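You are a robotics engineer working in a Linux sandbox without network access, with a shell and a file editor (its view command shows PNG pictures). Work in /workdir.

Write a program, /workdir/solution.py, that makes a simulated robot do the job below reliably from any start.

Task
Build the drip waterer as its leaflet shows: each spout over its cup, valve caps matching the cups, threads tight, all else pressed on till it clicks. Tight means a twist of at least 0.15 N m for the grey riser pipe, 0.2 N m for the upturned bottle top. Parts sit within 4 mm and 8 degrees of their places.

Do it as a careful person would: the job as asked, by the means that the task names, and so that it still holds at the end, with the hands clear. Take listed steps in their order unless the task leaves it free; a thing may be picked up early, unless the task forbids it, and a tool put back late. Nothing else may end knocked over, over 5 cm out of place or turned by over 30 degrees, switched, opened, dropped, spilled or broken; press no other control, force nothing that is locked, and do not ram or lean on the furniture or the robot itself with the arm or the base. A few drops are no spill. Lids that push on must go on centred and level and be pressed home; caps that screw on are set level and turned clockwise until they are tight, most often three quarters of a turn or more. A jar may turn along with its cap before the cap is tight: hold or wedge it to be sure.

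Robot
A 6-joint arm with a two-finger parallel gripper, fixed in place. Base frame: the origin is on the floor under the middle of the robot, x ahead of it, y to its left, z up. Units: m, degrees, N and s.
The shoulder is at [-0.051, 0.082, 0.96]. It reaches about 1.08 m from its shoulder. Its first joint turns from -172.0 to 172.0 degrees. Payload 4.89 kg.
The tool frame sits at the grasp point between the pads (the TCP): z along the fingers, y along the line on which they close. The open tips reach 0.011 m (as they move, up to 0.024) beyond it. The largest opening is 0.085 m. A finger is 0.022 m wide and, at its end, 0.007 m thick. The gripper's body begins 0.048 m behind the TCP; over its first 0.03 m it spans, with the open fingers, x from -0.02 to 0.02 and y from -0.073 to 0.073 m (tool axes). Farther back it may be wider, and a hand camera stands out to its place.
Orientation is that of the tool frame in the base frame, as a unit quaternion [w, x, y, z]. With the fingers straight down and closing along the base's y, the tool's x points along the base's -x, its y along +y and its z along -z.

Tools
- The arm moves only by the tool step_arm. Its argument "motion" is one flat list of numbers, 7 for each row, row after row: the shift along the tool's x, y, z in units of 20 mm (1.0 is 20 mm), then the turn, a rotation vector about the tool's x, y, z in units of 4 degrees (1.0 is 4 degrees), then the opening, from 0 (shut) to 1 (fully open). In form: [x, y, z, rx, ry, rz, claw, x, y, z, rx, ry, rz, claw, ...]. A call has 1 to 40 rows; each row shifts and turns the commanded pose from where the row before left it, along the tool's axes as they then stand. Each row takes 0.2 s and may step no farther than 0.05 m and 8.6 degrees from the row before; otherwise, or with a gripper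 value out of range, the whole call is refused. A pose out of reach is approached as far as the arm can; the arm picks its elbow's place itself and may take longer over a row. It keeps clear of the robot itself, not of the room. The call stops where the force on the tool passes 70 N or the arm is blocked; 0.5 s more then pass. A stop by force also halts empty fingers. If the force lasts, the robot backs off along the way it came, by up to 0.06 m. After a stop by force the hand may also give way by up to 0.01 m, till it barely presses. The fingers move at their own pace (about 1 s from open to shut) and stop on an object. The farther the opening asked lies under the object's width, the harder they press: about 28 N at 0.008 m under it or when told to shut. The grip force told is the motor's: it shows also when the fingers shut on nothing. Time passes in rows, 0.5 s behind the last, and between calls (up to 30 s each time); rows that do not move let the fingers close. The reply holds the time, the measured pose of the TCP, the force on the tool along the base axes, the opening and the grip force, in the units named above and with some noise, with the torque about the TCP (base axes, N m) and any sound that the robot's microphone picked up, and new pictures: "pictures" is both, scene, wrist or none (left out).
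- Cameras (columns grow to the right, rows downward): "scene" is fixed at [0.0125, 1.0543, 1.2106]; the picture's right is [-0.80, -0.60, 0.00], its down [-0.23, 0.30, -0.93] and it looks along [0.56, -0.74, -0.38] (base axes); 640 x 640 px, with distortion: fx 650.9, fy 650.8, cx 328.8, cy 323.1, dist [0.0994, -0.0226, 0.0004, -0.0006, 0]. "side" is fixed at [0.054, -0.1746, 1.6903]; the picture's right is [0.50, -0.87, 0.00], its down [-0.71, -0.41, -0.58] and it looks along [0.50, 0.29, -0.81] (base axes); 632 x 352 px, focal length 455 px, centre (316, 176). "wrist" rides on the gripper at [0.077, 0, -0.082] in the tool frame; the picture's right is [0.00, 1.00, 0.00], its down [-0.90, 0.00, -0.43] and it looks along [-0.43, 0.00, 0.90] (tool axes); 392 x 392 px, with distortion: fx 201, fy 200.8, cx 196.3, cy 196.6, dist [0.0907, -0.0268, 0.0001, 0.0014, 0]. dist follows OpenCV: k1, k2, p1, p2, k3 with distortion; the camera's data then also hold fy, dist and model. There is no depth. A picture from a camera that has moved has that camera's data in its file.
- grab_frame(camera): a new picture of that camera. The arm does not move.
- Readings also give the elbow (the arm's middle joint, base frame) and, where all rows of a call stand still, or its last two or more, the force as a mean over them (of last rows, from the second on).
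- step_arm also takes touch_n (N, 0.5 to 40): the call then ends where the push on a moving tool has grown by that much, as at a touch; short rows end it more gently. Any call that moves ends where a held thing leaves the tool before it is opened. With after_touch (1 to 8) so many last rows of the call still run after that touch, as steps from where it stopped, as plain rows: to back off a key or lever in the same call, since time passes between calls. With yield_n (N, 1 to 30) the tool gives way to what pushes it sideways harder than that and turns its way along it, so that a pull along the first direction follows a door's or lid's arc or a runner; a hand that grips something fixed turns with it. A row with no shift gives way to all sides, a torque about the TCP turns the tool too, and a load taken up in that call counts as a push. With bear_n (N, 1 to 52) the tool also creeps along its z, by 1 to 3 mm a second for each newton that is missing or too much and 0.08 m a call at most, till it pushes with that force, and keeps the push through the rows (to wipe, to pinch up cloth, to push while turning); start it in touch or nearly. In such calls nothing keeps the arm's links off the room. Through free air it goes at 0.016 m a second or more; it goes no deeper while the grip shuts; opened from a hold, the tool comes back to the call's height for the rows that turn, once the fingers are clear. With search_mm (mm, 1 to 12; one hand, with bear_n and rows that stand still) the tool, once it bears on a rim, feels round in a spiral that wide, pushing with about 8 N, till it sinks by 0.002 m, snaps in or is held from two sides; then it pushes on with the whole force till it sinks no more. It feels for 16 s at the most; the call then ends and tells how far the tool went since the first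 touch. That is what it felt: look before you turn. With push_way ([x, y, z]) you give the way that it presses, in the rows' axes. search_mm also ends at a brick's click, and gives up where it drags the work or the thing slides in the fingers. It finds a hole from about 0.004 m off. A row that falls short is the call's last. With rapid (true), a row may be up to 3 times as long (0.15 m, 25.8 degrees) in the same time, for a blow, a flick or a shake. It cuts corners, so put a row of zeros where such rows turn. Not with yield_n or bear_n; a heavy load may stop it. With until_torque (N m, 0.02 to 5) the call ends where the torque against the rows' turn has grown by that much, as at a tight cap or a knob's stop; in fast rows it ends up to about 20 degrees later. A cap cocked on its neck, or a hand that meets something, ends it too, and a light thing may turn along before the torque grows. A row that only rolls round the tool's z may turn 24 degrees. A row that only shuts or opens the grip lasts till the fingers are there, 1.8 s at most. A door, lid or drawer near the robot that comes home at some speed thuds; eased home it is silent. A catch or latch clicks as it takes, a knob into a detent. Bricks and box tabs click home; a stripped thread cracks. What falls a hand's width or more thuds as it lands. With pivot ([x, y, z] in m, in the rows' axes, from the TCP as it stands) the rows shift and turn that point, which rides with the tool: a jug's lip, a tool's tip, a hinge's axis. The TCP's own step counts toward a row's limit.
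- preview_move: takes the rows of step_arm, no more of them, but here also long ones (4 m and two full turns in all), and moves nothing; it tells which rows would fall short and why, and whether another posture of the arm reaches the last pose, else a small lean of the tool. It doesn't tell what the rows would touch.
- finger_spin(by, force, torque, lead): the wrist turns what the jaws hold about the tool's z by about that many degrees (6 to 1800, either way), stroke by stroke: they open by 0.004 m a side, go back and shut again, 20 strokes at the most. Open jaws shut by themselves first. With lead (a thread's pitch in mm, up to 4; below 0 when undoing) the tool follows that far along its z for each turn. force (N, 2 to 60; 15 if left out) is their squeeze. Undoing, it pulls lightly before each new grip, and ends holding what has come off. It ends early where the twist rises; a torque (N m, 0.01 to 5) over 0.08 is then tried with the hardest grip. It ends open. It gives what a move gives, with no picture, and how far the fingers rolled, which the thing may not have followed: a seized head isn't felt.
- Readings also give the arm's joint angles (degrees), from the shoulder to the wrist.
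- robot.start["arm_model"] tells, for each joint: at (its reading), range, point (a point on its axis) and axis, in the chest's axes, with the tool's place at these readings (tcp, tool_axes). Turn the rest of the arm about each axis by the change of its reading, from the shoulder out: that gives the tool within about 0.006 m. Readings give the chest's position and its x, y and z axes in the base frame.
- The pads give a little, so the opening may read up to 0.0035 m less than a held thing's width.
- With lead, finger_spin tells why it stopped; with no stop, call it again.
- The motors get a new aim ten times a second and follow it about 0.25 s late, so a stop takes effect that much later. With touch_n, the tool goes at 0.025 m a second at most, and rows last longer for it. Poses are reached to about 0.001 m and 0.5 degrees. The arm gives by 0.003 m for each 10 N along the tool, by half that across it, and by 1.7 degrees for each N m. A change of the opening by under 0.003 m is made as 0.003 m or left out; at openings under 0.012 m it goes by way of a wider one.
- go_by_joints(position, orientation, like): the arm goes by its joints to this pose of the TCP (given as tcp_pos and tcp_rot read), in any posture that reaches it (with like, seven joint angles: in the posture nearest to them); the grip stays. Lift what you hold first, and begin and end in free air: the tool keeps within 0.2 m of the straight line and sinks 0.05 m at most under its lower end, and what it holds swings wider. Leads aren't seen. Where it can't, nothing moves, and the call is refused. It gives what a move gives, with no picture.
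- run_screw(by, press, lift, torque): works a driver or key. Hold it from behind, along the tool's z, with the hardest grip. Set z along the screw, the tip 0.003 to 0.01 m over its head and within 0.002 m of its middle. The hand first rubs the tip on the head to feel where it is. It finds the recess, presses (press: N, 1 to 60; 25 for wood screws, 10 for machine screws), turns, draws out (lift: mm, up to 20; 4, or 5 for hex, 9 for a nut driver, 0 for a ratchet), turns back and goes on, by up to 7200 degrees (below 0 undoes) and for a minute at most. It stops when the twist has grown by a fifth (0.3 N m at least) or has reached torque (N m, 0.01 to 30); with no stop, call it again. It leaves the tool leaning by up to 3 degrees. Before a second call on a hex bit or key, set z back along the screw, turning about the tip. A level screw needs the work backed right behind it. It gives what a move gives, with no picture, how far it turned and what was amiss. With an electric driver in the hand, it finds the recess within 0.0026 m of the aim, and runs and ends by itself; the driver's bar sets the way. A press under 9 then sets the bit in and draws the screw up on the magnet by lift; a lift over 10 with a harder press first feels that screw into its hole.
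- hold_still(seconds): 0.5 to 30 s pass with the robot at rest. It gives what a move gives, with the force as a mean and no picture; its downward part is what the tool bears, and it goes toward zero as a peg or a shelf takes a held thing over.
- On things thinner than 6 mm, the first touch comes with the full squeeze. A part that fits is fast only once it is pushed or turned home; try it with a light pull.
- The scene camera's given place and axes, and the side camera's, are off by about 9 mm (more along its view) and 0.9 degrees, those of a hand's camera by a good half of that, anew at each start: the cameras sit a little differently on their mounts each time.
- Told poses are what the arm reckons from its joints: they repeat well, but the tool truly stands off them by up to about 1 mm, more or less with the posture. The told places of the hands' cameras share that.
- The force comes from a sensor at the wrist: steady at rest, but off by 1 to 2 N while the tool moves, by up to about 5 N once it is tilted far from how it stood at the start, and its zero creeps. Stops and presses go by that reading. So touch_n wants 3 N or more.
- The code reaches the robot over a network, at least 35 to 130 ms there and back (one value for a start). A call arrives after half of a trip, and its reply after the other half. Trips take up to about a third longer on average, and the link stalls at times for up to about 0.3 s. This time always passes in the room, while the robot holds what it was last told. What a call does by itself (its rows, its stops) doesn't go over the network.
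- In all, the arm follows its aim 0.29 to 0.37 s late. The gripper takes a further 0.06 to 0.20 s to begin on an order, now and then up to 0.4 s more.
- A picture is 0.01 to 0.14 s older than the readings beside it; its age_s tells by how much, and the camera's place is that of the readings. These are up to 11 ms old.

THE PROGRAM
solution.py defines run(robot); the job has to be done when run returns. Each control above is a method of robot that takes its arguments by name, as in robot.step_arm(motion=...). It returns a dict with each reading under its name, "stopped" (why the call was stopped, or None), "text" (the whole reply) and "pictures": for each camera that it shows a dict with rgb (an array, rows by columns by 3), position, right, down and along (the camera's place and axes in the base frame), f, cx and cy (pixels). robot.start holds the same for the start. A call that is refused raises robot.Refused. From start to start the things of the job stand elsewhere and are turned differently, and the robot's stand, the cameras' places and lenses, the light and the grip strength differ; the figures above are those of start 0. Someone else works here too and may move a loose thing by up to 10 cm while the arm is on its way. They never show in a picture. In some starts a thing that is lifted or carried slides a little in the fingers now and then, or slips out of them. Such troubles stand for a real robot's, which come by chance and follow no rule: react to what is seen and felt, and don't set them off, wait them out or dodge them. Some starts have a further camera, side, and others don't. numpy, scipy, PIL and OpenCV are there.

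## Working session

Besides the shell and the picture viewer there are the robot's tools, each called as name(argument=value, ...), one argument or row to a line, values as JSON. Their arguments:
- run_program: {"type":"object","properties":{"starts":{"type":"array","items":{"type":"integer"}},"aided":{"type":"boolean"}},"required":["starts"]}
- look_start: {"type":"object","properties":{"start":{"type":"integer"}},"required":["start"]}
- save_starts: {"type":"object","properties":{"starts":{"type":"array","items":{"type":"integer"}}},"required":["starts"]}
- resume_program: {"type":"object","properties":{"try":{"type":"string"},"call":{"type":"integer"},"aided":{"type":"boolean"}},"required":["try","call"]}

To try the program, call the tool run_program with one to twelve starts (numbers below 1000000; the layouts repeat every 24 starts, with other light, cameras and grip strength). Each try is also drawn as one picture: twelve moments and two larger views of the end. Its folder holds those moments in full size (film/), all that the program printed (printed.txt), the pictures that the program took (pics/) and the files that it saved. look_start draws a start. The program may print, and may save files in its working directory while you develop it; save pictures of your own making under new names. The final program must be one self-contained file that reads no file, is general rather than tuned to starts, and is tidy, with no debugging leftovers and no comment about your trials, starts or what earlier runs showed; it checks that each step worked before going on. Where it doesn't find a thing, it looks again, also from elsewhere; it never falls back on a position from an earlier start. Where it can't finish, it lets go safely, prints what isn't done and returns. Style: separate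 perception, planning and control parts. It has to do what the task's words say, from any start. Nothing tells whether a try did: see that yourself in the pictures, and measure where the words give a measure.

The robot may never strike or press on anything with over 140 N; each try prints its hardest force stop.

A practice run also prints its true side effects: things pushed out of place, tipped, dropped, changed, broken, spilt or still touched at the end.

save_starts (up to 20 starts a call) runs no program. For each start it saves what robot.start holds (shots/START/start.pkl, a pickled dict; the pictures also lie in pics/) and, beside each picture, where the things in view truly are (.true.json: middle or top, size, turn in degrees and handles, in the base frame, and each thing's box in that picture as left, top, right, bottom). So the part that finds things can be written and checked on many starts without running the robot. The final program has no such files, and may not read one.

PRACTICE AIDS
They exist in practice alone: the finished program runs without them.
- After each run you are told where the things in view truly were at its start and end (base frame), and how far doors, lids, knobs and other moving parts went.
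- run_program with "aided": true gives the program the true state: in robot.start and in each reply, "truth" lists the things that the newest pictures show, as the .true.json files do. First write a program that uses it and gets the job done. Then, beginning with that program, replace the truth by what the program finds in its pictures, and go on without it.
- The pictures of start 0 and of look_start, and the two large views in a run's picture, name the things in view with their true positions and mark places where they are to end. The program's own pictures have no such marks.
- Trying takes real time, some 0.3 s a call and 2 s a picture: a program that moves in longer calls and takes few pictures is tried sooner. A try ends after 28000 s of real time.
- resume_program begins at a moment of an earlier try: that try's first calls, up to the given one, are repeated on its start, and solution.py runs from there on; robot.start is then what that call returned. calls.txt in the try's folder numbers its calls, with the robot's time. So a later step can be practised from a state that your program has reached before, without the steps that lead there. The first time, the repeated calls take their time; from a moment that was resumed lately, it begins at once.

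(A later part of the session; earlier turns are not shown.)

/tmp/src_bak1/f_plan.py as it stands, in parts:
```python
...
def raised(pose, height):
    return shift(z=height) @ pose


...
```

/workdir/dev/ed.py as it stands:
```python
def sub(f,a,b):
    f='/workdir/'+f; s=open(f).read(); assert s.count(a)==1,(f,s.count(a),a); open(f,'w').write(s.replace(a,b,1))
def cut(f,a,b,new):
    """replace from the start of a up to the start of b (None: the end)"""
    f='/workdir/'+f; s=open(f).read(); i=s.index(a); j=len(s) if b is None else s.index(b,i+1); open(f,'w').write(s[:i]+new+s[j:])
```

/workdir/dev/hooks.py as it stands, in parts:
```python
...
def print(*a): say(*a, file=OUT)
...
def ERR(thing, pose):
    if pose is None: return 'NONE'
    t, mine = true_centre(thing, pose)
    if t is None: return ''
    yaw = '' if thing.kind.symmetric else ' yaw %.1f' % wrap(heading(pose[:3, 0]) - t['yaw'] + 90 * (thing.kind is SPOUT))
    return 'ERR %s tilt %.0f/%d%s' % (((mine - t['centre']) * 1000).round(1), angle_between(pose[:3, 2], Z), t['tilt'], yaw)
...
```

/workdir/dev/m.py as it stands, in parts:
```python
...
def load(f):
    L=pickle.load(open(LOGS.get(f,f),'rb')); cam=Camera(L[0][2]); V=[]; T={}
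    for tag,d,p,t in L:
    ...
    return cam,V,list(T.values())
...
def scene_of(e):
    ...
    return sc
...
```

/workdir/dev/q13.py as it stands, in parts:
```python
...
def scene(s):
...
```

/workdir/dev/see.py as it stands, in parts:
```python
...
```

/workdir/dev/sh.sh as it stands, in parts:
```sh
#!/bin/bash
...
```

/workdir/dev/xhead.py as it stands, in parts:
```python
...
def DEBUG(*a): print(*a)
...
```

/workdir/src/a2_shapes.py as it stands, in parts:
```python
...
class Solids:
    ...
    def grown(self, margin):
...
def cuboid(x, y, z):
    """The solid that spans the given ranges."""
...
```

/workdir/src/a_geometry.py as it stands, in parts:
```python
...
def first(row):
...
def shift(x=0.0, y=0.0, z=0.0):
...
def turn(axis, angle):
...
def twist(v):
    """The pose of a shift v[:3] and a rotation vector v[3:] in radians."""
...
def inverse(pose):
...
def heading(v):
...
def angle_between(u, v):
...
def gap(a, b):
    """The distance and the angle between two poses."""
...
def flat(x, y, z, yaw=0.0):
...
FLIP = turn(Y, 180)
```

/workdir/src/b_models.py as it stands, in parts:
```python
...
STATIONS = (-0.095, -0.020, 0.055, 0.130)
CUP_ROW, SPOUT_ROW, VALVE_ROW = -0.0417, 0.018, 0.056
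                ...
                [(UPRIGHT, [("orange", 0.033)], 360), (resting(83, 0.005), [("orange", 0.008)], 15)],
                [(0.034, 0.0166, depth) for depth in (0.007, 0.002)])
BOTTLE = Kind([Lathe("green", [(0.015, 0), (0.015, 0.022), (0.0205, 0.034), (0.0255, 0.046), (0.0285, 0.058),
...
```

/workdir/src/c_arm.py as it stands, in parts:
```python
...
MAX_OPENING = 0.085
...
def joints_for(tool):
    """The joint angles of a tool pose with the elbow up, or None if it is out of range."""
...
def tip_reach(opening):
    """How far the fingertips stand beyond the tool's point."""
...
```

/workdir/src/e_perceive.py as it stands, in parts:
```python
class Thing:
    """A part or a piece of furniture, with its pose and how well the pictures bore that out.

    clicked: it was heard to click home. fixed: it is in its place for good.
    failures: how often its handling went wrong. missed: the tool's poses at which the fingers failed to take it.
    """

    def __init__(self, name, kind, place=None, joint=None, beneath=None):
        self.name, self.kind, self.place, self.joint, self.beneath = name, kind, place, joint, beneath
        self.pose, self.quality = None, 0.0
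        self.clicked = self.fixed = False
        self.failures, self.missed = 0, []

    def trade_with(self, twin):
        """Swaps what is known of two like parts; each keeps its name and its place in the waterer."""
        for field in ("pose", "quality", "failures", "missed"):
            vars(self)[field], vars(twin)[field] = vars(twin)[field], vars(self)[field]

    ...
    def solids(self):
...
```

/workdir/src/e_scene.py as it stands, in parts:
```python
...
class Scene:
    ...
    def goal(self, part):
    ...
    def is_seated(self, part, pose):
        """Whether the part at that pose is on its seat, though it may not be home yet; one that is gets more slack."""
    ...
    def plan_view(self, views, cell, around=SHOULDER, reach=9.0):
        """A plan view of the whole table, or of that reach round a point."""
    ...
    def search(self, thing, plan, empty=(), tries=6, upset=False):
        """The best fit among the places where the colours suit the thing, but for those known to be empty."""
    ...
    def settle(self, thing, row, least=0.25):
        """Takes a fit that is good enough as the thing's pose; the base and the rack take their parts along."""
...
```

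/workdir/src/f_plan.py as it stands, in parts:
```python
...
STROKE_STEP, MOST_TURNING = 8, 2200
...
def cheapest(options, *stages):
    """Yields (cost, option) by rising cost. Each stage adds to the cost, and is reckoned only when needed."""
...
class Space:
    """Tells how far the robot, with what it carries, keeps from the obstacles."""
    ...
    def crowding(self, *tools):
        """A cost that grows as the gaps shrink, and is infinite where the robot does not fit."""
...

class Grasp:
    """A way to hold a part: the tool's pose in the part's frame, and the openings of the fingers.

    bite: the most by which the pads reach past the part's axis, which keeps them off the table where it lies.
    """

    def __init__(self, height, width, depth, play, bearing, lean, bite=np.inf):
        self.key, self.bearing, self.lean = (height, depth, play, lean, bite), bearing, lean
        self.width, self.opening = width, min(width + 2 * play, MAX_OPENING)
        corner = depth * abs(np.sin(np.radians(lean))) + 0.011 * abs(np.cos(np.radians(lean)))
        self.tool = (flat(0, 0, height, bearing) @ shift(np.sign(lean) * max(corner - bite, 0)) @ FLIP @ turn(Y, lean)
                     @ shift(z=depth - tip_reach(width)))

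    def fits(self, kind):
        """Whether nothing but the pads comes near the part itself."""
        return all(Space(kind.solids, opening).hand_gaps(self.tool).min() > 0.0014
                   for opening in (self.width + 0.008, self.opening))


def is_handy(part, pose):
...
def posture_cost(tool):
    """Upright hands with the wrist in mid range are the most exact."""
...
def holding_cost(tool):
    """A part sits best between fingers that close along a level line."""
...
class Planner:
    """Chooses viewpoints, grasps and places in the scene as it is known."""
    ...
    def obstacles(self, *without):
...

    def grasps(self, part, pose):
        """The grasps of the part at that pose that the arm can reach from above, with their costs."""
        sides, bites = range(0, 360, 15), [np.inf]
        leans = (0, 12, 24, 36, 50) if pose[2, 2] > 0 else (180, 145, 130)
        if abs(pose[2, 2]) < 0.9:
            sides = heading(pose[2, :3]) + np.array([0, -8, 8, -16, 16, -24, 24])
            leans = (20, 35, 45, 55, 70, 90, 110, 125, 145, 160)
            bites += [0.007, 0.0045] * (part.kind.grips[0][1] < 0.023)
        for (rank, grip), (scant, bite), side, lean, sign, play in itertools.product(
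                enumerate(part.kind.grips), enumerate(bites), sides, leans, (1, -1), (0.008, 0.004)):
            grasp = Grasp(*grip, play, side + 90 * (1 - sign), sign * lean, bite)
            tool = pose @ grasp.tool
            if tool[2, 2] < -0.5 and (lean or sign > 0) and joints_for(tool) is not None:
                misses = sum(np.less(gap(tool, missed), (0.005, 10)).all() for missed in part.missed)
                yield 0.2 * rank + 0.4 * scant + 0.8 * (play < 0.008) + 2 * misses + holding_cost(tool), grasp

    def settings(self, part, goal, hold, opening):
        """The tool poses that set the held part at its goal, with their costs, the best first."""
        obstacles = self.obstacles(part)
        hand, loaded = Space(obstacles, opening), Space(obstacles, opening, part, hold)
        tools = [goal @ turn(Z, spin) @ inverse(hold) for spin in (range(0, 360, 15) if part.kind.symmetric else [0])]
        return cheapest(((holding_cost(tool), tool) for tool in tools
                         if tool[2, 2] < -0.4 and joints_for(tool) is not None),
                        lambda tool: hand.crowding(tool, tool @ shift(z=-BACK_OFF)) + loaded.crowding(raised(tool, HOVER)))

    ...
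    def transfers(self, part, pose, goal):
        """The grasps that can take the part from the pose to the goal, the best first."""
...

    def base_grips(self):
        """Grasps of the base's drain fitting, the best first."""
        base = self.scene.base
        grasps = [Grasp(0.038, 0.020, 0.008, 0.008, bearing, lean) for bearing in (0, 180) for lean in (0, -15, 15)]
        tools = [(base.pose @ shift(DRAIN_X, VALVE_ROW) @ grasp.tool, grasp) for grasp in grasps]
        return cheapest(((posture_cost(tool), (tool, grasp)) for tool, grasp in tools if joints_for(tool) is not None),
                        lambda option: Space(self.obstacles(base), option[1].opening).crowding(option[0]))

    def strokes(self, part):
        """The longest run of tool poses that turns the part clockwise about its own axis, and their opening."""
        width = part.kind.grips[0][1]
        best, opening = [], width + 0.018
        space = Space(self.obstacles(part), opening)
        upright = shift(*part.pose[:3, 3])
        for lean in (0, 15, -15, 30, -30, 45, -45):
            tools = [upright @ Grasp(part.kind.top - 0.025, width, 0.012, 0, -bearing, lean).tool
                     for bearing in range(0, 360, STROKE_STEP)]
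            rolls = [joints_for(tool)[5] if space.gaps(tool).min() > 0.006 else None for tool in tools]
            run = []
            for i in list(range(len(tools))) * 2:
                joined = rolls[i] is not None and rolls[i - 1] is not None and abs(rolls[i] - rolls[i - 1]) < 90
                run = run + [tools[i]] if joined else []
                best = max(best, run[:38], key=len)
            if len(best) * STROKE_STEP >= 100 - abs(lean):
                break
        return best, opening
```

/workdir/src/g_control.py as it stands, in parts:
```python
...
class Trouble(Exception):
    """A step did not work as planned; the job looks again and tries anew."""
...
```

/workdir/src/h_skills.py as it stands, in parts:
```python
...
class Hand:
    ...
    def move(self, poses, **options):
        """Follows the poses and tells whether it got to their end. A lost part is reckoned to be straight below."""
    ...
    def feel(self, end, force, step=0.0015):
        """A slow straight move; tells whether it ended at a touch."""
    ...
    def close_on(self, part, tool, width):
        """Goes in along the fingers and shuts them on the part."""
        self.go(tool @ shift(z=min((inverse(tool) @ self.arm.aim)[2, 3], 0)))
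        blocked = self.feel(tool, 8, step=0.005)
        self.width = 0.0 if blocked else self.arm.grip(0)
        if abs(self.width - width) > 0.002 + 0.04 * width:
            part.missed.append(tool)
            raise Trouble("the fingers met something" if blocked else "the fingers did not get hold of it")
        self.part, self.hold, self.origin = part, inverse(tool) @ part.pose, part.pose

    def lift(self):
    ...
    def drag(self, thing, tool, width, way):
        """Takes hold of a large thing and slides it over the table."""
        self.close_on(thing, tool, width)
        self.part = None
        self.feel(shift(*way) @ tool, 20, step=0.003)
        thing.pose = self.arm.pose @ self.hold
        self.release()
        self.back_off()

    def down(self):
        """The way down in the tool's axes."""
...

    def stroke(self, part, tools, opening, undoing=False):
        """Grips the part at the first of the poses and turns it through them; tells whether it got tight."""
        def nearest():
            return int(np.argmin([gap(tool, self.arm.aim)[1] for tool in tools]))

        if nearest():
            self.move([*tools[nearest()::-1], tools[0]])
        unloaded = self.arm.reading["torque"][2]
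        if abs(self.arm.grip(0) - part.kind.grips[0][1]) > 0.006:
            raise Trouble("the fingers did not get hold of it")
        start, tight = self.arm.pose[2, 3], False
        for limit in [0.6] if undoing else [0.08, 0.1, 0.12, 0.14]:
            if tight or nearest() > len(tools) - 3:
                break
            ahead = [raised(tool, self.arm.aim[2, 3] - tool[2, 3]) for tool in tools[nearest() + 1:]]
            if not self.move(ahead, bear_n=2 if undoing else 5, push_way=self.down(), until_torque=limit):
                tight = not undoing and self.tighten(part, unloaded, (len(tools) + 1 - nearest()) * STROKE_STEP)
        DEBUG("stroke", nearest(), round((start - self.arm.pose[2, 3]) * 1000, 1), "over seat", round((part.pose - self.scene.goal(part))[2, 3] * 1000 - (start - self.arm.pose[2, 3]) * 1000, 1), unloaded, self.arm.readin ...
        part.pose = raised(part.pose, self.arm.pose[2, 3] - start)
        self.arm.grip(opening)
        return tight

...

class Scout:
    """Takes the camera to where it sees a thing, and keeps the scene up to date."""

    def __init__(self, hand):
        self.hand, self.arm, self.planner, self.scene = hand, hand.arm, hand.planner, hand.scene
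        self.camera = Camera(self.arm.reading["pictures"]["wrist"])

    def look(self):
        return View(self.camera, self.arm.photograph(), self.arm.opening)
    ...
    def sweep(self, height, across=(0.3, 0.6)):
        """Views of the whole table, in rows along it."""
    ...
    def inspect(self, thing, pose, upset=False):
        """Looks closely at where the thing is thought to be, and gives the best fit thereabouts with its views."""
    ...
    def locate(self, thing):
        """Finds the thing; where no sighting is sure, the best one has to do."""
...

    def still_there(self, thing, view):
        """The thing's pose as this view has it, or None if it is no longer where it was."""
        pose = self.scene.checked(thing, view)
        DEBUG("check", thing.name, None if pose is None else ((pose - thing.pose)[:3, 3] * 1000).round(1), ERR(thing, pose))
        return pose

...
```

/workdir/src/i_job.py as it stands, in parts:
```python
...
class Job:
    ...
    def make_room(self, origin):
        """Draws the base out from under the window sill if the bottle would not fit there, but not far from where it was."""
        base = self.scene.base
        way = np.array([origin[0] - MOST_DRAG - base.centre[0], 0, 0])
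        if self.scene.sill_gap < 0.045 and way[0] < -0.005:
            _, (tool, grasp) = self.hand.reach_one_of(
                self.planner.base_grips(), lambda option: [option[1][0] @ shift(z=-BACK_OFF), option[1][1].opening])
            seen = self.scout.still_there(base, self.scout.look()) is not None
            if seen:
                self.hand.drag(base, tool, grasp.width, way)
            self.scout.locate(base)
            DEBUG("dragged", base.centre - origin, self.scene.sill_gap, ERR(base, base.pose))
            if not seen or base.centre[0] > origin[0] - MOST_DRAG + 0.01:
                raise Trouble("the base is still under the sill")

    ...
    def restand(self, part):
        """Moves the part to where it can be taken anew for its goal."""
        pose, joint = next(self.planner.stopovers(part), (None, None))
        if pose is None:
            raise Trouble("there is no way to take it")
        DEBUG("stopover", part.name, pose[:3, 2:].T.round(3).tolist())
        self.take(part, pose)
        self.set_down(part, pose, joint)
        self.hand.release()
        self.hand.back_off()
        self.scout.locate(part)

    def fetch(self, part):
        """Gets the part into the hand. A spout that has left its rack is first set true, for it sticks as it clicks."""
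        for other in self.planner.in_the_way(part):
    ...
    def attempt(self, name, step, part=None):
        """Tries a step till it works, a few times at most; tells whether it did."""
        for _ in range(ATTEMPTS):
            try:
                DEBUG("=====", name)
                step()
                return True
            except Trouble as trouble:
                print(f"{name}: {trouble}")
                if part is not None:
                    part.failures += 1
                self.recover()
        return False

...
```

View /workdir/v/a.png

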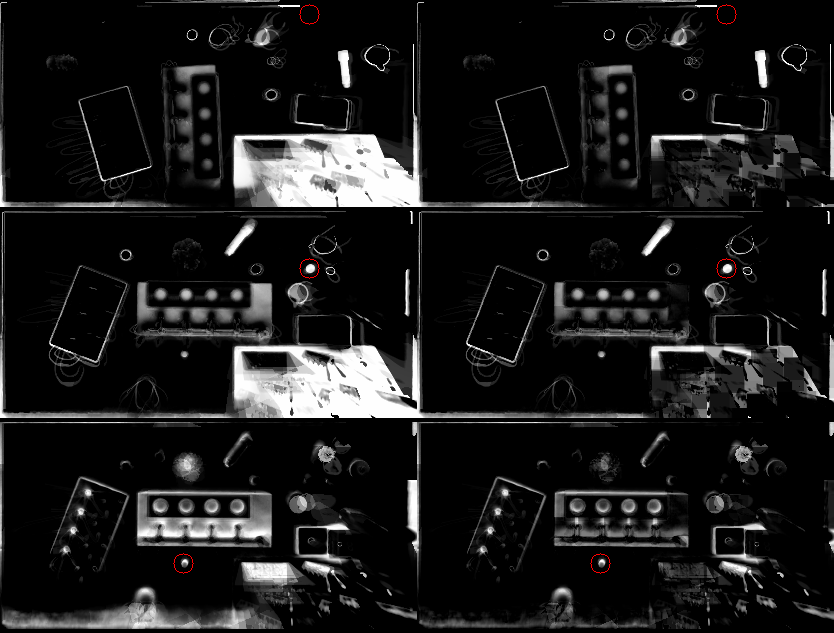

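```bash
cd /workdir; python - <<'EOF'
exec(open('dev/ed.py').read())
cut('src/f_plan.py','    def base_grips','    def strokes','''    def base_grips(self):
        """Grasps of the base by its last spout fitting, with the fingers closing along its length, the best first."""
        base = self.scene.base
        grasps = [Grasp(0.036, 0.017, 0.008, 0.008, bearing, lean) for bearing in (90, -90) for lean in (0, -15, 15)]
        tools = [(base.pose @ shift(STATIONS[-1], SPOUT_ROW) @ grasp.tool, grasp) for grasp in grasps]
        return cheapest(((posture_cost(tool), (tool, grasp)) for tool, grasp in tools if joints_for(tool) is not None),
                        lambda option: Space(self.obstacles(base), option[1].opening).crowding(option[0]))

''')
sub('src/h_skills.py','''        self.feel(shift(*way) @ tool, 20, step=0.003)
        thing.pose = self.arm.pose @ self.hold
''','''        self.feel(shift(*way) @ tool, 35, step=0.003)
        thing.pose = shift(*(self.arm.pose - tool)[:2, 3]) @ thing.pose
''')
sub('src/i_job.py',"self.scene.sill_gap < 0.045","self.scene.sill_gap < 0.07")
sub('src/i_job.py',"if the bottle would not fit there, but not far from where it was.","if the riser is cramped there, but not far from where it was.")
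EOF
python dev/see.py 27:95:1002,1015,1018,1031,1034:strainer:5 27:19:546,549,562,565:strainer:5 c=3 s=250; sed -n '/^def tip_reach/,/^def hand_spheres/p' src/c_arm.py; grep -h -A3 "grasp (0.034" runs/02[37]_start*/debug.txt | grep "grasp\|did not\|slipped" | cut -c1-100
```

```text
def tip_reach(opening):
    """How far the fingertips stand beyond the tool's point."""
    return np.sqrt(0.0575 ** 2 - (opening / 2 - 0.0057) ** 2) - 0.033


def fingertip_edges():
    """Points and tangents of the edges that the camera sees of the tips of the fully open fingers."""
    corners = np.array([(9.1, 50.7, 0.2), (9.1, 50.7, 10.2), (9.1, 42.3, 10.2), (-10.2, 42.3, 10.2),
                        (-10.2, 42.3, -14.8)]) / 1000
    edges = [(a * [1, side, 1], b * [1, side, 1]) for side in (-1, 1) for a, b in zip(corners, corners[1:])]
    return (np.concatenate([np.linspace(a, b, 7)[1:-1] for a, b in edges]),
            np.repeat([unit(b - a) for a, b in edges], 5, axis=0))


def link(start, end, width, thickness):
    """A flat link of a finger between two (y, z) points of the tool frame."""
    (y0, z0), (y1, z1) = start, end
    pose = shift(0, (y0 + y1) / 2, (z0 + z1) / 2) @ turn(X, -np.degrees(np.arctan2(y1 - y0, z1 - z0)))
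    return Solids([pose], [[width / 2, thickness / 2, (np.hypot(y1 - y0, z1 - z0) + thickness) / 2]], [False])


@functools.lru_cache(maxsize=None)
def hand_solids(opening_mm):
    """The gripper without its camera, in the tool frame."""
    inner, tip = opening_mm / 2000, tip_reach(opening_mm / 1000)
    knuckle = np.array([inner + 0.0075, tip - 0.0445])
    joint = knuckle + [0.018, -0.0065]
    swing = np.arctan2(0.037, 0.044) - np.arctan2(knuckle[0] - 0.0132, knuckle[1] + 0.0775) - 0.119
    crank = np.array([0.0306 + 0.0317 * np.cos(swing), -0.0835 + 0.0317 * np.sin(swing)])
    finger = Solids.join([cuboid((-0.011, 0.011), (inner, inner + 0.0075), (tip - 0.0375, tip)),
                          link(knuckle + [0.001, 0.020], joint, 0.016, 0.012),
                          link(knuckle, (0.0132, -0.0775), 0.039, 0.013),
                          link(joint, crank, 0.027, 0.013), link(crank, (0.0306, -0.0835), 0.027, 0.013)])
    return Solids.join([finger, finger.moved(turn(Z, 180)), cuboid((-0.02, 0.02), (-0.04, 0.04), (-0.1, -0.056)),
                        rod(-0.16 * Z, -0.08 * Z, 0.04)])


@functools.lru_cache(maxsize=None)
def hand_spheres(opening_mm):
  1091s #599 grasp (0.034, 0.002, 0.008, 0, inf) 45
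  980s #554 grasp (0.034, 0.002, 0.008, 0, inf) 30
  993s #590 grasp (0.034, 0.002, 0.008, 12, inf) 345
  1336s #776 grasp (0.034, 0.002, 0.008, 0, inf) 75
strainer: the fingers did not get hold of it
  1358s #792 grasp (0.034, 0.002, 0.008, 0, inf) 75
  1406s #821 grasp (0.034, 0.007, 0.008, -45, 0.0045) 9.11055957671951
  2417s #1313 grasp (0.034, 0.002, 0.008, 55, inf) -36.64642323526875
  1131s #633 grasp (0.034, 0.002, 0.008, 0, inf) 30
  1164s #635 grasp (0.034, 0.002, 0.008, -12, inf) 360
  886s #538 grasp (0.034, 0.002, 0.008, 0, inf) 30
  1007s #558 grasp (0.034, 0.002, 0.008, 0, inf) 45
  980s #553 grasp (0.034, 0.002, 0.008, 0, inf) 45
  1030s #548 grasp (0.034, 0.002, 0.008, -35, 0.0045) 360.0
strainer: the fingers did not get hold of it
  1062s #564 grasp (0.034, 0.002, 0.008, -55, inf) 360.0
  1037s #542 grasp (0.034, 0.002, 0.008, 0, inf) 45
  977s #531 grasp (0.034, 0.007, 0.008, 45, 0.0045) 180.0
  1162s #616 grasp (0.034, 0.002, 0.008, 0, inf) 15
  1065s #595 grasp (0.034, 0.002, 0.008, 0, inf) 45
  945s #504 grasp (0.034, 0.002, 0.008, 0, inf) 45
  1009s #528 grasp (0.034, 0.002, 0.008, 0, inf) 45
  1210s #650 grasp (0.034, 0.002, 0.008, 0, inf) 30
  968s #525 grasp (0.034, 0.002, 0.008, 0, inf) 45
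  978s #527 grasp (0.034, 0.002, 0.008, 0, inf) 60
  1390s #733 grasp (0.034, 0.002, 0.008, 0, inf) 45
  1785s #1001 grasp (0.034, 0.002, 0.008, -35, 0.0045) 360.0
strainer: the fingers did not get hold of it
  1820s #1017 grasp (0.034, 0.002, 0.008, -35, 0.0045) 360.0
strainer: the fingers did not get hold of it
  1859s #1033 grasp (0.034, 0.002, 0.008, 55, 0.0045) 172.0
  1914s #1058 grasp (0.034, 0.002, 0.004, -55, 0.0045) 360.0
```

View /workdir/v/a.png

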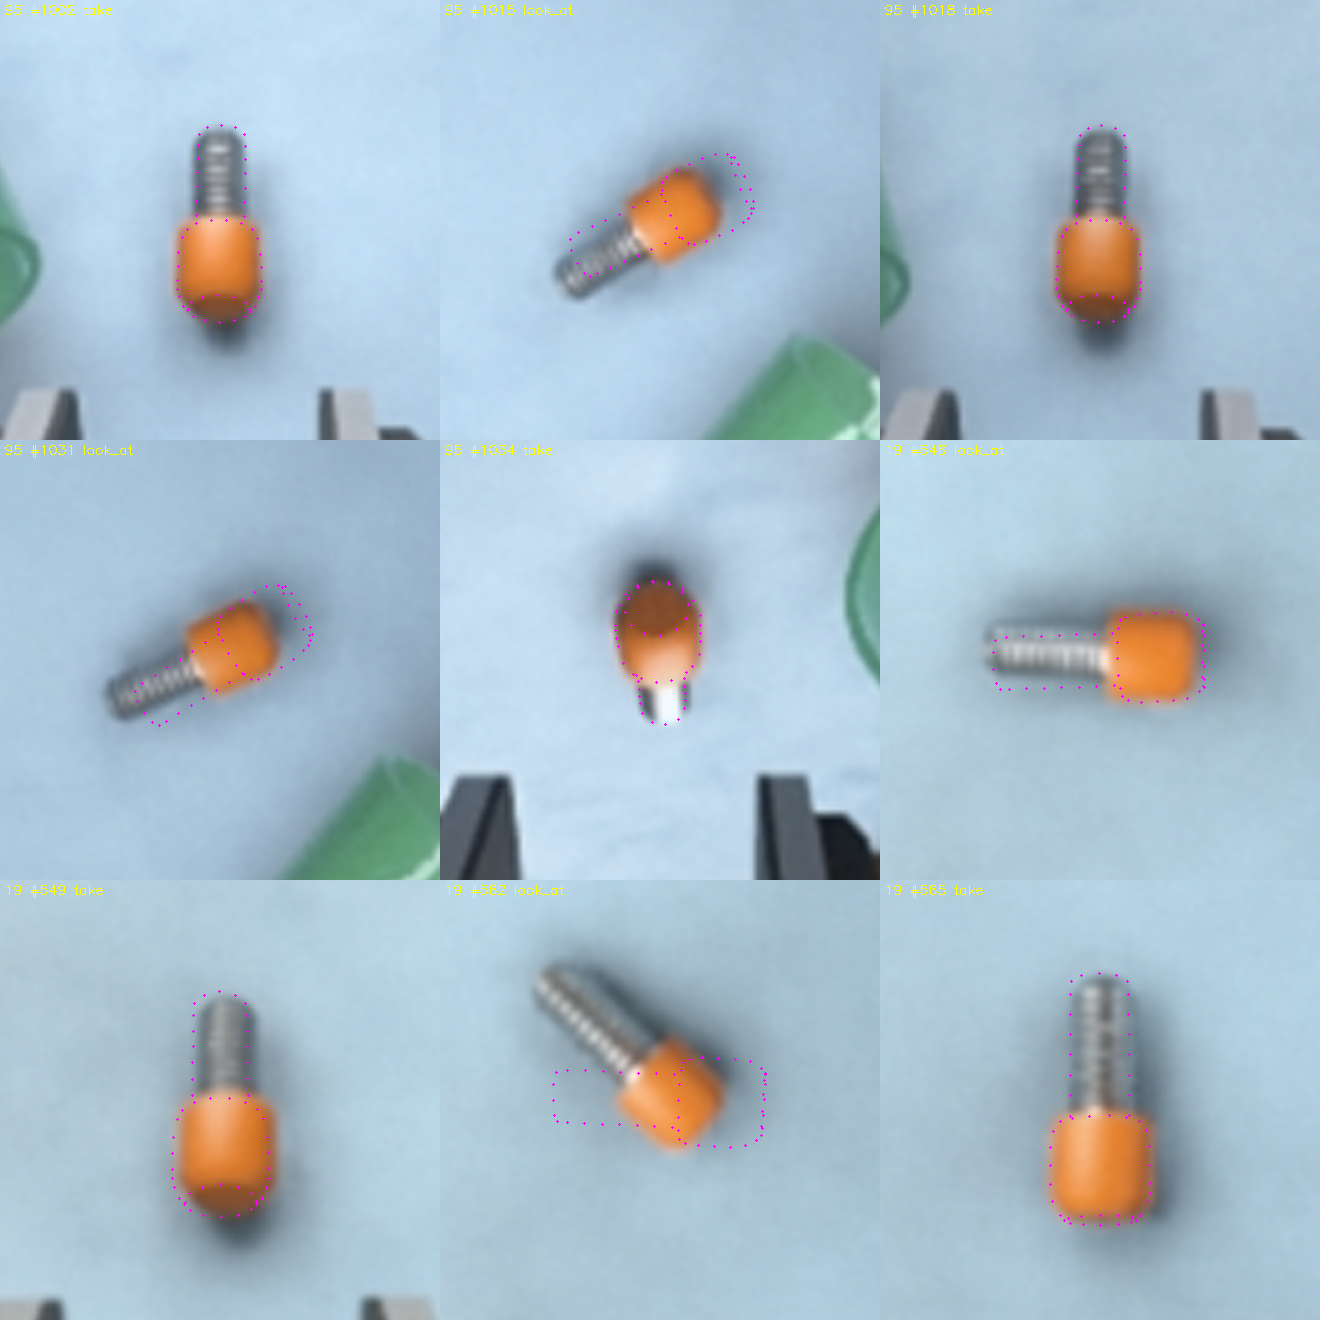

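```bash
cd /workdir; python - <<'EOF'
exec(open('dev/ed.py').read())
cut('src/f_plan.py','class Grasp:','    def fits(','''class Grasp:
    """A way to hold a part: the tool's pose in the part's frame, and the openings of the fingers.

    Either the fingertips go past that height on the part's axis by depth, or, to keep them off the table where the
    part lies, only the corners of the pads bite past its axis by that much, and cover it evenly about that height.
    """

    def __init__(self, height, width, depth, play, bearing, lean, bite=None):
        self.key, self.bearing, self.lean = (height, depth, play, lean, bite), bearing, lean
        self.width, self.opening = width, min(width + 2 * play, MAX_OPENING)
        aside = 0.0
        if bite:
            sine, cosine = abs(np.sin(np.radians(lean))), np.cos(np.radians(lean))
            along_tip, along_side = min(bite * sine / abs(cosine), PAD_WIDTH * sine), bite * abs(cosine) / sine
            height += np.sign(cosine) * (along_tip - along_side - PAD_WIDTH * sine) / 2
            aside, depth = np.sign(lean) * (PAD_WIDTH / 2 * abs(cosine) - bite), 0.0
        self.tool = flat(0, 0, height, bearing) @ shift(aside) @ FLIP @ turn(Y, lean) @ shift(z=depth - tip_reach(width))

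''')
cut('src/f_plan.py','    def grasps(self','    def settings','''    def grasps(self, part, pose):
        """The grasps of the part at that pose that the arm can reach from above, with their costs."""
        sides, leans = range(0, 360, 15), (0, 12, 24, 36, 50) if pose[2, 2] > 0 else (180, 145, 130)
        holds = [(0.2 * rank, grip, None) for rank, grip in enumerate(part.kind.grips)]
        if abs(pose[2, 2]) < 0.9:
            sides = heading(pose[2, :3]) + np.array([0, -8, 8, -16, 16, -24, 24])
            leans = (20, 35, 45, 55, 70, 90, 110, 125, 145, 160)
            slim = dict.fromkeys(grip[:2] for grip in part.kind.grips if grip[1] < 0.023)
            holds += [(0.2 * rank + cost, (*grip, 0), bite)
                      for rank, grip in enumerate(slim) for cost, bite in ((0.4, 0.007), (0.8, 0.0045))]
        for (cost, grip, bite), side, lean, sign, play in itertools.product(holds, sides, leans, (1, -1), (0.008, 0.004)):
            grasp = Grasp(*grip, play, side + 90 * (1 - sign), sign * lean, bite)
            tool = pose @ grasp.tool
            if tool[2, 2] < -0.5 and (lean or sign > 0) and joints_for(tool) is not None:
                misses = sum(np.less(gap(tool, missed), (0.005, 10)).all() for missed in part.missed)
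                yield cost + 0.8 * (play < 0.008) + 2 * misses + holding_cost(tool), grasp

''')
sub('src/b_models.py',"[(0.034, 0.0166, depth) for depth in (0.007, 0.002)])","[(0.033, 0.0166, 0.0035)])")
cut('src/h_skills.py','    def stroke(self','class Scout','''    def twist(self, part):
        """The reading of the torque about the part's axis."""
        lever = (self.arm.pose - part.pose)[:3, 3]
        return self.arm.reading["torque"][2] + np.cross(lever, self.arm.reading["ft_force"])[2]

    def stroke(self, part, tools, opening, undoing=False):
        """Grips the part at the first of the poses and turns it through them; tells whether it got tight."""
        def nearest():
            return int(np.argmin([gap(tool, self.arm.aim)[1] for tool in tools]))

        if nearest():
            self.move([*tools[nearest()::-1], tools[0]])
        unloaded, enough = self.twist(part), part.joint.torque + 0.05
        if abs(self.arm.grip(0) - part.kind.grips[0][1]) > 0.006:
            raise Trouble("the fingers did not get hold of it")
        start, most = self.arm.pose[2, 3], -np.inf
        for limit in [0.6] if undoing else [0.08, 0.1, 0.12, 0.14]:
            if most > unloaded + enough or nearest() > len(tools) - 3:
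                break
            ahead = [raised(tool, self.arm.aim[2, 3] - tool[2, 3]) for tool in tools[nearest() + 1:]]
            stopped = not self.move(ahead, bear_n=2 if undoing else 5, push_way=self.down(), until_torque=limit)
            if stopped and not undoing:
                most = self.tighten(part, unloaded, (len(tools) - 1 - nearest()) * STROKE_STEP)
        DEBUG("stroke", nearest(), "lean", round(angle_between(tools[0][:3, 2], -Z)), round((start - self.arm.pose[2, 3]) * 1000, 1), "over seat", round((part.pose - self.scene.goal(part))[2, 3] * 1000 - (start - self.arm.pose[2, 3]) * 1000, 1), round(unloaded, 2), self.arm.reading["torque"], self.arm.reading["ft_force"])
        part.pose = raised(part.pose, self.arm.pose[2, 3] - start)
        self.arm.grip(opening)
        DEBUG("twist", round(most - unloaded, 2), round(most - self.twist(part), 2))
        return most > max(unloaded, self.twist(part)) + enough

    def tighten(self, part, unloaded, room):
        """Turns on in small steps till the twist is well over the thread's need, or stays low; gives its highest."""
        axis, aim, twists = shift(*part.pose[:3, 3]), self.arm.aim, [0.0]
        for angle in range(2, room + 1, 2):
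            self.move([axis @ turn(Z, -angle) @ inverse(axis) @ aim] * 2)
            twists.append(self.twist(part) - unloaded)
            if twists[-1] > part.joint.torque + 0.09 or (len(twists) > 6 and max(twists[-4:]) < 0.085):
                break
        DEBUG("twists", np.round(twists, 2))
        return unloaded + max(twists)


''')
sub('src/h_skills.py','''    def still_there(self''','''    def look_elsewhere(self, part):
        """Searches the rest of the table for a part that can't be got hold of, for it may have been mistaken."""
        plan = self.scene.plan_view(self.sweep(0.34), 0.003)
        quality, pose, _ = self.scene.search(part, plan, [part.solids.grown(0.03)], upset=True)
        DEBUG("elsewhere", part.name, round(quality, 2), ERR(part, pose))
        if quality > 0.3:
            self.scene.settle(part, self.inspect(part, pose, upset=True), part.kind.sure)

    def still_there(self''')
sub('src/h_skills.py','''        self.part, self.hold, self.origin = part, inverse(tool) @ part.pose, part.pose
''','''        self.part, self.hold, self.origin, part.in_vain = part, inverse(tool) @ part.pose, part.pose, 0
''')
sub('src/e_perceive.py','''    failures: how often its handling went wrong. missed: the tool's poses at which the fingers failed to take it.
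''','''    failures: how often its handling went wrong. in_vain: how often it did since the part was last in the hand.
    missed: the tool's poses at which the fingers failed to take it.
''')
sub('src/e_perceive.py',"self.failures, self.missed = 0, []","self.failures, self.in_vain, self.missed = 0, 0, []")
sub('src/e_perceive.py','"failures", "missed"','"failures", "in_vain", "missed"')
sub('src/i_job.py','''                    part.failures += 1
''','''                    part.failures, part.in_vain = part.failures + 1, part.in_vain + 1
''')
sub('src/i_job.py','''        self.scout.locate(part)
        if not self.scene.is_seated(part, part.pose) or''','''        self.scout.locate(part)
        if part.in_vain % 3 == 2 and not self.scene.is_seated(part, part.pose):
            self.scout.look_elsewhere(part)
        if not self.scene.is_seated(part, part.pose) or''')
EOF
grep -n "MAX_OPENING =\|0\.011" src/c_arm.py; sed -n 1,50p src/c_arm.py
```

```text
10:MAX_OPENING = 0.085
84:    finger = Solids.join([cuboid((-0.011, 0.011), (inner, inner + 0.0075), (tip - 0.0375, tip)),


# ======================================================================================
# Model of the robot
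# ======================================================================================

SHOULDER = np.array([0.06, 0.0, 0.96])
UPPER_ARM, FOREARM, WRIST_SIDE, WRIST_LINK, HAND_LENGTH = 0.425, 0.392, 0.134, 0.100, 0.242
JOINT_RANGE = np.array([[-165, 165], [-90, 108], [12, 152], [-60, 268], [22, 158], [-171, 171]])
MAX_OPENING = 0.085


def arm_frames(q):
    """The elbow, the two wrist points, the normal of the arm's plane and the tool's pose."""
    q1, q2, q3, q4, q5, q6 = np.radians(q)
    out, normal = np.array([np.cos(q1), np.sin(q1), 0]), np.array([-np.sin(q1), np.cos(q1), 0])
    elbow = SHOULDER + UPPER_ARM * (np.sin(q2) * out + np.cos(q2) * Z)
    wrist = elbow + FOREARM * (np.sin(q2 + q3) * out + np.cos(q2 + q3) * Z)
    slope = q2 + q3 - q4
    link = np.cos(slope) * out - np.sin(slope) * Z
    centre = wrist + WRIST_SIDE * normal + WRIST_LINK * link
    z = np.cos(q5) * normal + np.sin(q5) * np.cross(normal, link)
    x = -np.cos(q6) * link - np.sin(q6) * np.cross(z, link)
    tool = np.eye(4)
    tool[:3] = np.c_[x, np.cross(z, x), z, centre + HAND_LENGTH * z]
    return elbow, wrist, centre, normal, tool


def joints_for(tool):
    """The joint angles of a tool pose with the elbow up, or None if it is out of range."""
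    x, z = tool[:3, 0], tool[:3, 2]
    centre = tool[:3, 3] - HAND_LENGTH * z - SHOULDER
    radius = np.hypot(centre[0], centre[1])
    if radius < WRIST_SIDE + 0.06:
        return None
    q1 = np.arctan2(centre[1], centre[0]) - np.arcsin(WRIST_SIDE / radius)
    out, normal = np.array([np.cos(q1), np.sin(q1), 0]), np.array([-np.sin(q1), np.cos(q1), 0])
    slope = np.arctan2(-(z @ out), -z[2])
    link = np.cos(slope) * out - np.sin(slope) * Z
    wrist = centre - WRIST_LINK * link
    a, b = wrist @ out, wrist[2]
    cosine = (a * a + b * b - UPPER_ARM ** 2 - FOREARM ** 2) / (2 * UPPER_ARM * FOREARM)
    if abs(cosine) > 1:
        return None
    q3 = np.arccos(cosine)
    q2 = np.arctan2(a, b) - np.arctan2(FOREARM * np.sin(q3), UPPER_ARM + FOREARM * cosine)
    q6 = np.arctan2(link @ tool[:3, 1], -(link @ x))
    q = np.degrees([q1, q2, q3, q2 + q3 - slope, np.arccos(np.clip(z @ normal, -1, 1)), q6])
    return q if np.all((q > JOINT_RANGE[:, 0]) & (q < JOINT_RANGE[:, 1])) else None
```

```bash
cd /workdir; python - <<'EOF'
exec(open('dev/ed.py').read())
sub('src/c_arm.py',"MAX_OPENING = 0.085","MAX_OPENING, PAD_WIDTH = 0.085, 0.022")
sub('src/c_arm.py',"cuboid((-0.011, 0.011), (inner","cuboid((-PAD_WIDTH / 2, PAD_WIDTH / 2), (inner")
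EOF
cat > dev/q14.py <<'EOF'
import sys; A=sys.argv[1:]; sys.argv=sys.argv[:1]
exec(open('/workdir/dev/q13.py').read().split("for s in (")[0])
for a in A:
    r,s,call,name=a.split(':'); f=glob.glob('/workdir/runs/%03d_start%s/log.pkl'%(int(r),s))[0]; L=pickle.load(open(f,'rb'))
    e=min(L,key=lambda e:abs(e['call']-int(call))); sc=scene_of(e); pl=Planner(sc); p=[t for t in sc.parts if t.name.startswith(name)][0]
    t0=time.time(); print(a,[(round(c,2),g.key,round(g.bearing)) for c,g in itertools.islice(pl.transfers(p,p.pose,sc.goal(p)),4)],round(time.time()-t0))
for s,dx in ((68,-0.043),(71,0),(71,-0.043)):
    sc=scene(s); pl=Planner(sc); print(s,[(round(c,2),g.bearing,g.lean) for c,(t,g) in pl.base_grips()][:3]); sc.base.pose=shift(dx)@sc.base.pose
    for p in sc.parts:
        p.pose=sc.goal(p)
        if p.joint.torque: st=pl.strokes(p)[0]; print('  ',round(sc.sill_gap,3),p.name,8*len(st),round(angle_between(st[0][:3,2],-Z)))
EOF
python dev/q14.py 27:95:1002:strainer 27:19:549:strainer 27:74:531:strainer 27:73:542:strainer 27:92:734:strainer
```

```text
27:95:1002:strainer [(np.float64(4.71), (0.033, 0, 0.008, -35, 0.0045), 360), (np.float64(5.03), (0.033, 0, 0.008, -35, 0.007), 360), (np.float64(5.11), (0.033, 0, 0.008, -35, 0.0045), 352), (np.float64(5.2), (0.033, 0, 0.004, -35, 0.0045), 360)] 2
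27:19:549:strainer [(np.float64(3.7), (0.033, 0, 0.008, -35, 0.0045), 360), (np.float64(3.74), (0.033, 0, 0.008, -45, 0.0045), 360), (np.float64(3.8), (0.033, 0, 0.008, 45, 0.0045), 180), (np.float64(3.85), (0.033, 0.0035, 0.008, -55, None), 360)] 2
27:74:531:strainer [(np.float64(3.73), (0.033, 0, 0.008, 45, 0.0045), 180), (np.float64(3.77), (0.033, 0, 0.008, -35, 0.0045), 360), (np.float64(3.8), (0.033, 0, 0.008, -45, 0.0045), 360), (np.float64(3.83), (0.033, 0.0035, 0.008, 55, None), 180)] 2
27:73:542:strainer [(np.float64(0.23), (0.033, 0.0035, 0.008, 0, None), 45), (np.float64(0.23), (0.033, 0.0035, 0.008, 0, None), 60), (np.float64(0.23), (0.033, 0.0035, 0.008, 0, None), 30), (np.float64(0.24), (0.033, 0.0035, 0.008, 0, None), 75)] 1
27:92:734:strainer [(np.float64(0.24), (0.033, 0.0035, 0.008, 0, None), 45), (np.float64(0.24), (0.033, 0.0035, 0.008, 0, None), 60), (np.float64(0.24), (0.033, 0.0035, 0.008, 0, None), 30), (np.float64(0.24), (0.033, 0.0035, 0.008, 0, None), 75)] 1
68 [(np.float64(0.05), -90, 0), (np.float64(0.13), 90, 0), (np.float64(0.15), -90, 15)]
   0.052 riser pipe 96 15
   0.052 bottle top 304 0
71 [(np.float64(0.08), -90, 0), (np.float64(0.09), 90, 0), (np.float64(0.18), -90, 15)]
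   0.048 riser pipe 96 15
   0.048 bottle top 304 0
71 [(np.float64(0.08), -90, 0), (np.float64(0.09), 90, 0), (np.float64(0.18), -90, 15)]
   0.091 riser pipe 272 0
   0.091 bottle top 304 0
```

```bash
cd /workdir; python - <<'EOF'
exec(open('dev/ed.py').read())
sub('src/i_job.py','''            except Trouble as trouble:
                print(f"{name}: {trouble}")
''','''            except Exception as trouble:
                DEBUG(traceback.format_exc()) if not isinstance(trouble, Trouble) else None
                print(f"{name}: {trouble}")
''')
EOF
for s in 73 77 82; do dev/sh.sh 027 $s | cut -c1-170 | head -40; done; awk '/===== blue cup/{n++} n==1||n==2' runs/027_start95/debug.txt | grep -v ends | cut -c1-170 | head -30
```

```text
## 027_start73
yellow cu   197s #122 confirm yellow cup 0.56 moved [ 0.0003 -0.0004  0.    ] ERR [-2.5  0.6 -0.8] tilt 0/0 yaw -0.8
white cup   272s #165 confirm white cup 0.51 moved [-0.      0.0007  0.    ] ERR [-2.1  0.2 -0.8] tilt 0/0 yaw 1.5
white cup   276s #168 check white cup [0. 0. 0.] ERR [-2.1  0.2 -0.8] tilt 0/0 yaw 1.5
red valve   369s #220 check red valve cap [0. 0. 0.] ERR [-2.1  0.8 -1.3] tilt 0/0
yellow va   422s #251 check yellow valve cap [0. 0. 0.] ERR [-2.4  0.8 -1.3] tilt 0/0
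blue valv   436s #260 confirm blue valve cap 0.75 moved [0.0004 0.0001 0.    ] ERR [-2.3 -0.5 -0.3] tilt 0/0
blue valv   440s #263 check blue valve cap [0. 0. 0.] ERR [-2.3 -0.5 -0.3] tilt 0/0
blue valv   482s #282 pushed 40 [0.7046 0.1906 0.8085] ['snap']
white val   537s #315 check white valve cap [0. 0. 0.] ERR [-2.   0.9 -2.3] tilt 0/0
blue cup'   695s #392 pushed 40 [0.6711 0.1926 0.8155] ['snap']
blue cup'   699s #395 check blue cup's spout [0. 0. 0.] ERR [-2.2  1.  -1.8] tilt 0/0 yaw -1.0
white cup   750s #419 pushed 40 [0.666  0.1165 0.8178] ['snap']
drain cap   766s #431 confirm drain cap 0.73 moved [-0.0001  0.0002  0.    ] ERR [-2.1  0.8 -0.8] tilt 0/0
drain cap   772s #434 check drain cap [0. 0. 0.] ERR [-2.1  0.8 -0.8] tilt 0/0
riser pip   1019s #531 check riser pipe [0. 0. 0.] ERR [-2.9  0.8 -0.8] tilt 0/0
strainer    1032s #540 confirm strainer 0.76 moved [ 0.0001 -0.0001  0.    ] ERR [-2.2 -0.3 -0.3] tilt 0/0
strainer    1037s #543 check strainer [0. 0. 0.] ERR [-2.2 -0.3 -0.3] tilt 0/0
strainer    1067s #557 check strainer [0. 0. 0.] ERR [-2.9  0.8 -1.3] tilt 0/0
review    The waterer is built.
review    END [] robot 1461s real 1394s cpu 59s pics 154
## 027_start77
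red valve   456s #265 pushed 40 [0.7163 0.3514 0.8089] ['snap']
yellow va   514s #297 pushed 40 [0.7201 0.2766 0.8088] ['snap']
review    The waterer is built.
review    END [] robot 1426s real 1282s cpu 65s pics 159
## 027_start82
yellow cu   295s #179 confirm yellow cup 0.49 moved [0.0004 0.0007 0.    ] ERR [0.3 2.3 0.2] tilt 0/0 yaw 1.3
blue cup    313s #191 check blue cup None NONE
blue cup  blue cup: it is no longer where it was
blue cup    326s #201 confirm blue cup 0.02 moved [0.0076 0.0116 0.    ] ERR [ 20.2 -55.6   0.2] tilt 0/0 yaw -19.8
blue cup    326s #201 searched for blue cup 0.57 [[-0.0, 0.0, 1.0], [0.441, -0.056, 0.72]]
white cup   447s #267 confirm white cup 0.45 moved [0.0017 0.001  0.    ] ERR [1.6 2.1 0.2] tilt 0/0 yaw 0.4
red valve   503s #297 pushed 40 [0.648  0.324  0.8095] ['snap']
white cup   921s #526 pushed 40 [0.5904 0.1027 0.8188] ['snap']
review    The waterer is built.
review    END [] robot 1461s real 1327s cpu 63s pics 172
  234s #136 ===== blue cup
  248s #145 confirm blue cup 0.65 moved [ 0.0003 -0.0001  0.    ] ERR [ 0.1 -0.3 -1. ] tilt 0/0 yaw -1.3
  251s #147 grasp (0.033, 0.009, 0.008, 0, inf) 210
  251s #148 checked 0.56 0.57 0.3
  251s #148 check blue cup [0. 0. 0.] ERR [ 0.1 -0.3 -1. ] tilt 0/0 yaw -1.3
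  267s #156 checked 0.65 0.72 0.3
  267s #156 check base [0.2 0.2 0. ] ERR [-0.1  0.5 -1. ] tilt 0/0 yaw -0.1
  274s #158 lowered [0.4 0.3 3.3] [-0.4, -0.1, 1.2]
  279s #161 lowered [-0.3 -0.4 10.9] [-0.3, -0.3, 0.9]
  285s #164 lowered [0.5 0.5 0. ] [-1.1, -0.1, 5.3]
  301s #175 confirm blue cup 0.58 moved [0.0004 0.     0.    ] ERR [-0.2 -0.  -1. ] tilt 0/0 yaw -2.0
blue cup: it is not to be seen in its place
  303s #176 ===== blue cup
  315s #185 confirm blue cup 0.58 moved [0.0003 0.0002 0.0015] ERR [-0.4  0.1  0.5] tilt 0/0 yaw -1.8
  327s #194 confirm blue cup 0.6 moved [0.0005 0.0002 0.    ] ERR [-0.2  0.2 -1. ] tilt 0/0 yaw -1.8
  327s #194 ===== white cup
  340s #203 confirm white cup 0.52 moved [0.0008 0.0017 0.    ] ERR [-0.9  1.  -1. ] tilt 0/0 yaw 0.8
  344s #205 grasp (0.033, 0.009, 0.008, 0, inf) 210
  344s #206 checked 0.6 0.64 0.7
  344s #206 check white cup [0. 0. 0.] ERR [-0.9  1.  -1. ] tilt 0/0 yaw 0.8
  360s #214 checked 0.62 0.66 0.3
  360s #214 check base [0.1 0.3 0. ] ERR [-0.2  0.5 -1. ] tilt 0/0 yaw -0.1
  367s #216 lowered [0.7 0.  0.9] [-0.4, -0.2, 0.5]
  382s #227 confirm white cup 0.51 moved [ 0.0003 -0.0005  0.    ] ERR [ 1.7 -0.5 -1. ] tilt 0/0 yaw -3.6
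  382s #227 ===== red valve cap
  395s #236 confirm red valve cap 0.81 moved [-0.0001  0.0005  0.    ] ERR [-1.  -0.  -0.5] tilt 0/0
  403s #238 grasp (0.012, 0.004, 0.008, 12, inf) 105
  403s #239 checked 0.75 0.75 0.2
  403s #239 check red valve cap [0. 0. 0.] ERR [-1.  -0.  -0.5] tilt 0/0
  422s #248 checked 0.58 0.58 0.1
```

```bash
cd /workdir; python dev/stat.py '027' | cut -c1-260
```

```text
027_start87 white cup   276s #163 TEXT stopped in row 12: the held thing left the  | since grasp ['268s', '#155']
027_start95 riser pipe   914s #519 TEXT stopped in row 14: the held thing left the  | since grasp ['907s', '#511']
027_start95 strainer   1864s #1037 TEXT stopped in row 1: the held thing left the | since grasp ['1859s', '#1033']
027_start95 strainer   1922s #1066 TEXT heard: thud | stopped in row 24: the held | since grasp ['1914s', '#1058']
cup 51 first-go 47 [-4.2 -1.3  0.4  1.   2.5]
     027_start77 [19.3, 26.7, 5.1, 5.2, 11.1, 10.2, 5.1, 10.4, 5.3, 7.7, 13.1, 9.8, 5.0, 12.9]
     027_start77 [4.8, 12.5, 0.4]
     027_start82 [13.5, 8.7, 8.5, 9.4, 6.6, 8.5, 6.9, 6.5, 6.6, 9.1, 8.8, 8.3, 7.4, 7.4]
     027_start95 [3.3, 10.9, 0.0]
cap 59 first-go 59 [-3.3  0.3  1.7  2.4  3.5]
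spout 48 first-go 47 [-3.8  0.2  1.2  2.   7.8]
     027_start78 [13.5, 13.6, 12.1, 0.7]
pipe 17 first-go 12 [1.4 5.7 6.2 6.5 9. ]
     027_start73 [0.1]
     027_start77 [-0.4]
     027_start82 [0.3]
     027_start92 [0.7]
     027_start95 [11.5, 11.3, 11.3, 9.2, 6.5]
strainer 12 first-go 11 [-3.2 -0.1  0.6  1.1  1.5]
     027_start19 [23.9, 26.5, 24.3, 26.7, 26.7, 1.6]
top 13 first-go 10 [ 5.4  9.2  9.9 10.2 11. ]
     027_start73 [28.9, 11.6, 11.7, 11.9, 11.8, 12.0, 12.0, 12.2, 15.0, 15.2, 15.0, 12.5, 15.4, 15.4]
     027_start78 [-0.7]
     027_start78 [29.2, 12.5, 9.6]
lid 11 first-go 11 [-1.4 -0.4  0.6  1.6  2. ]
```

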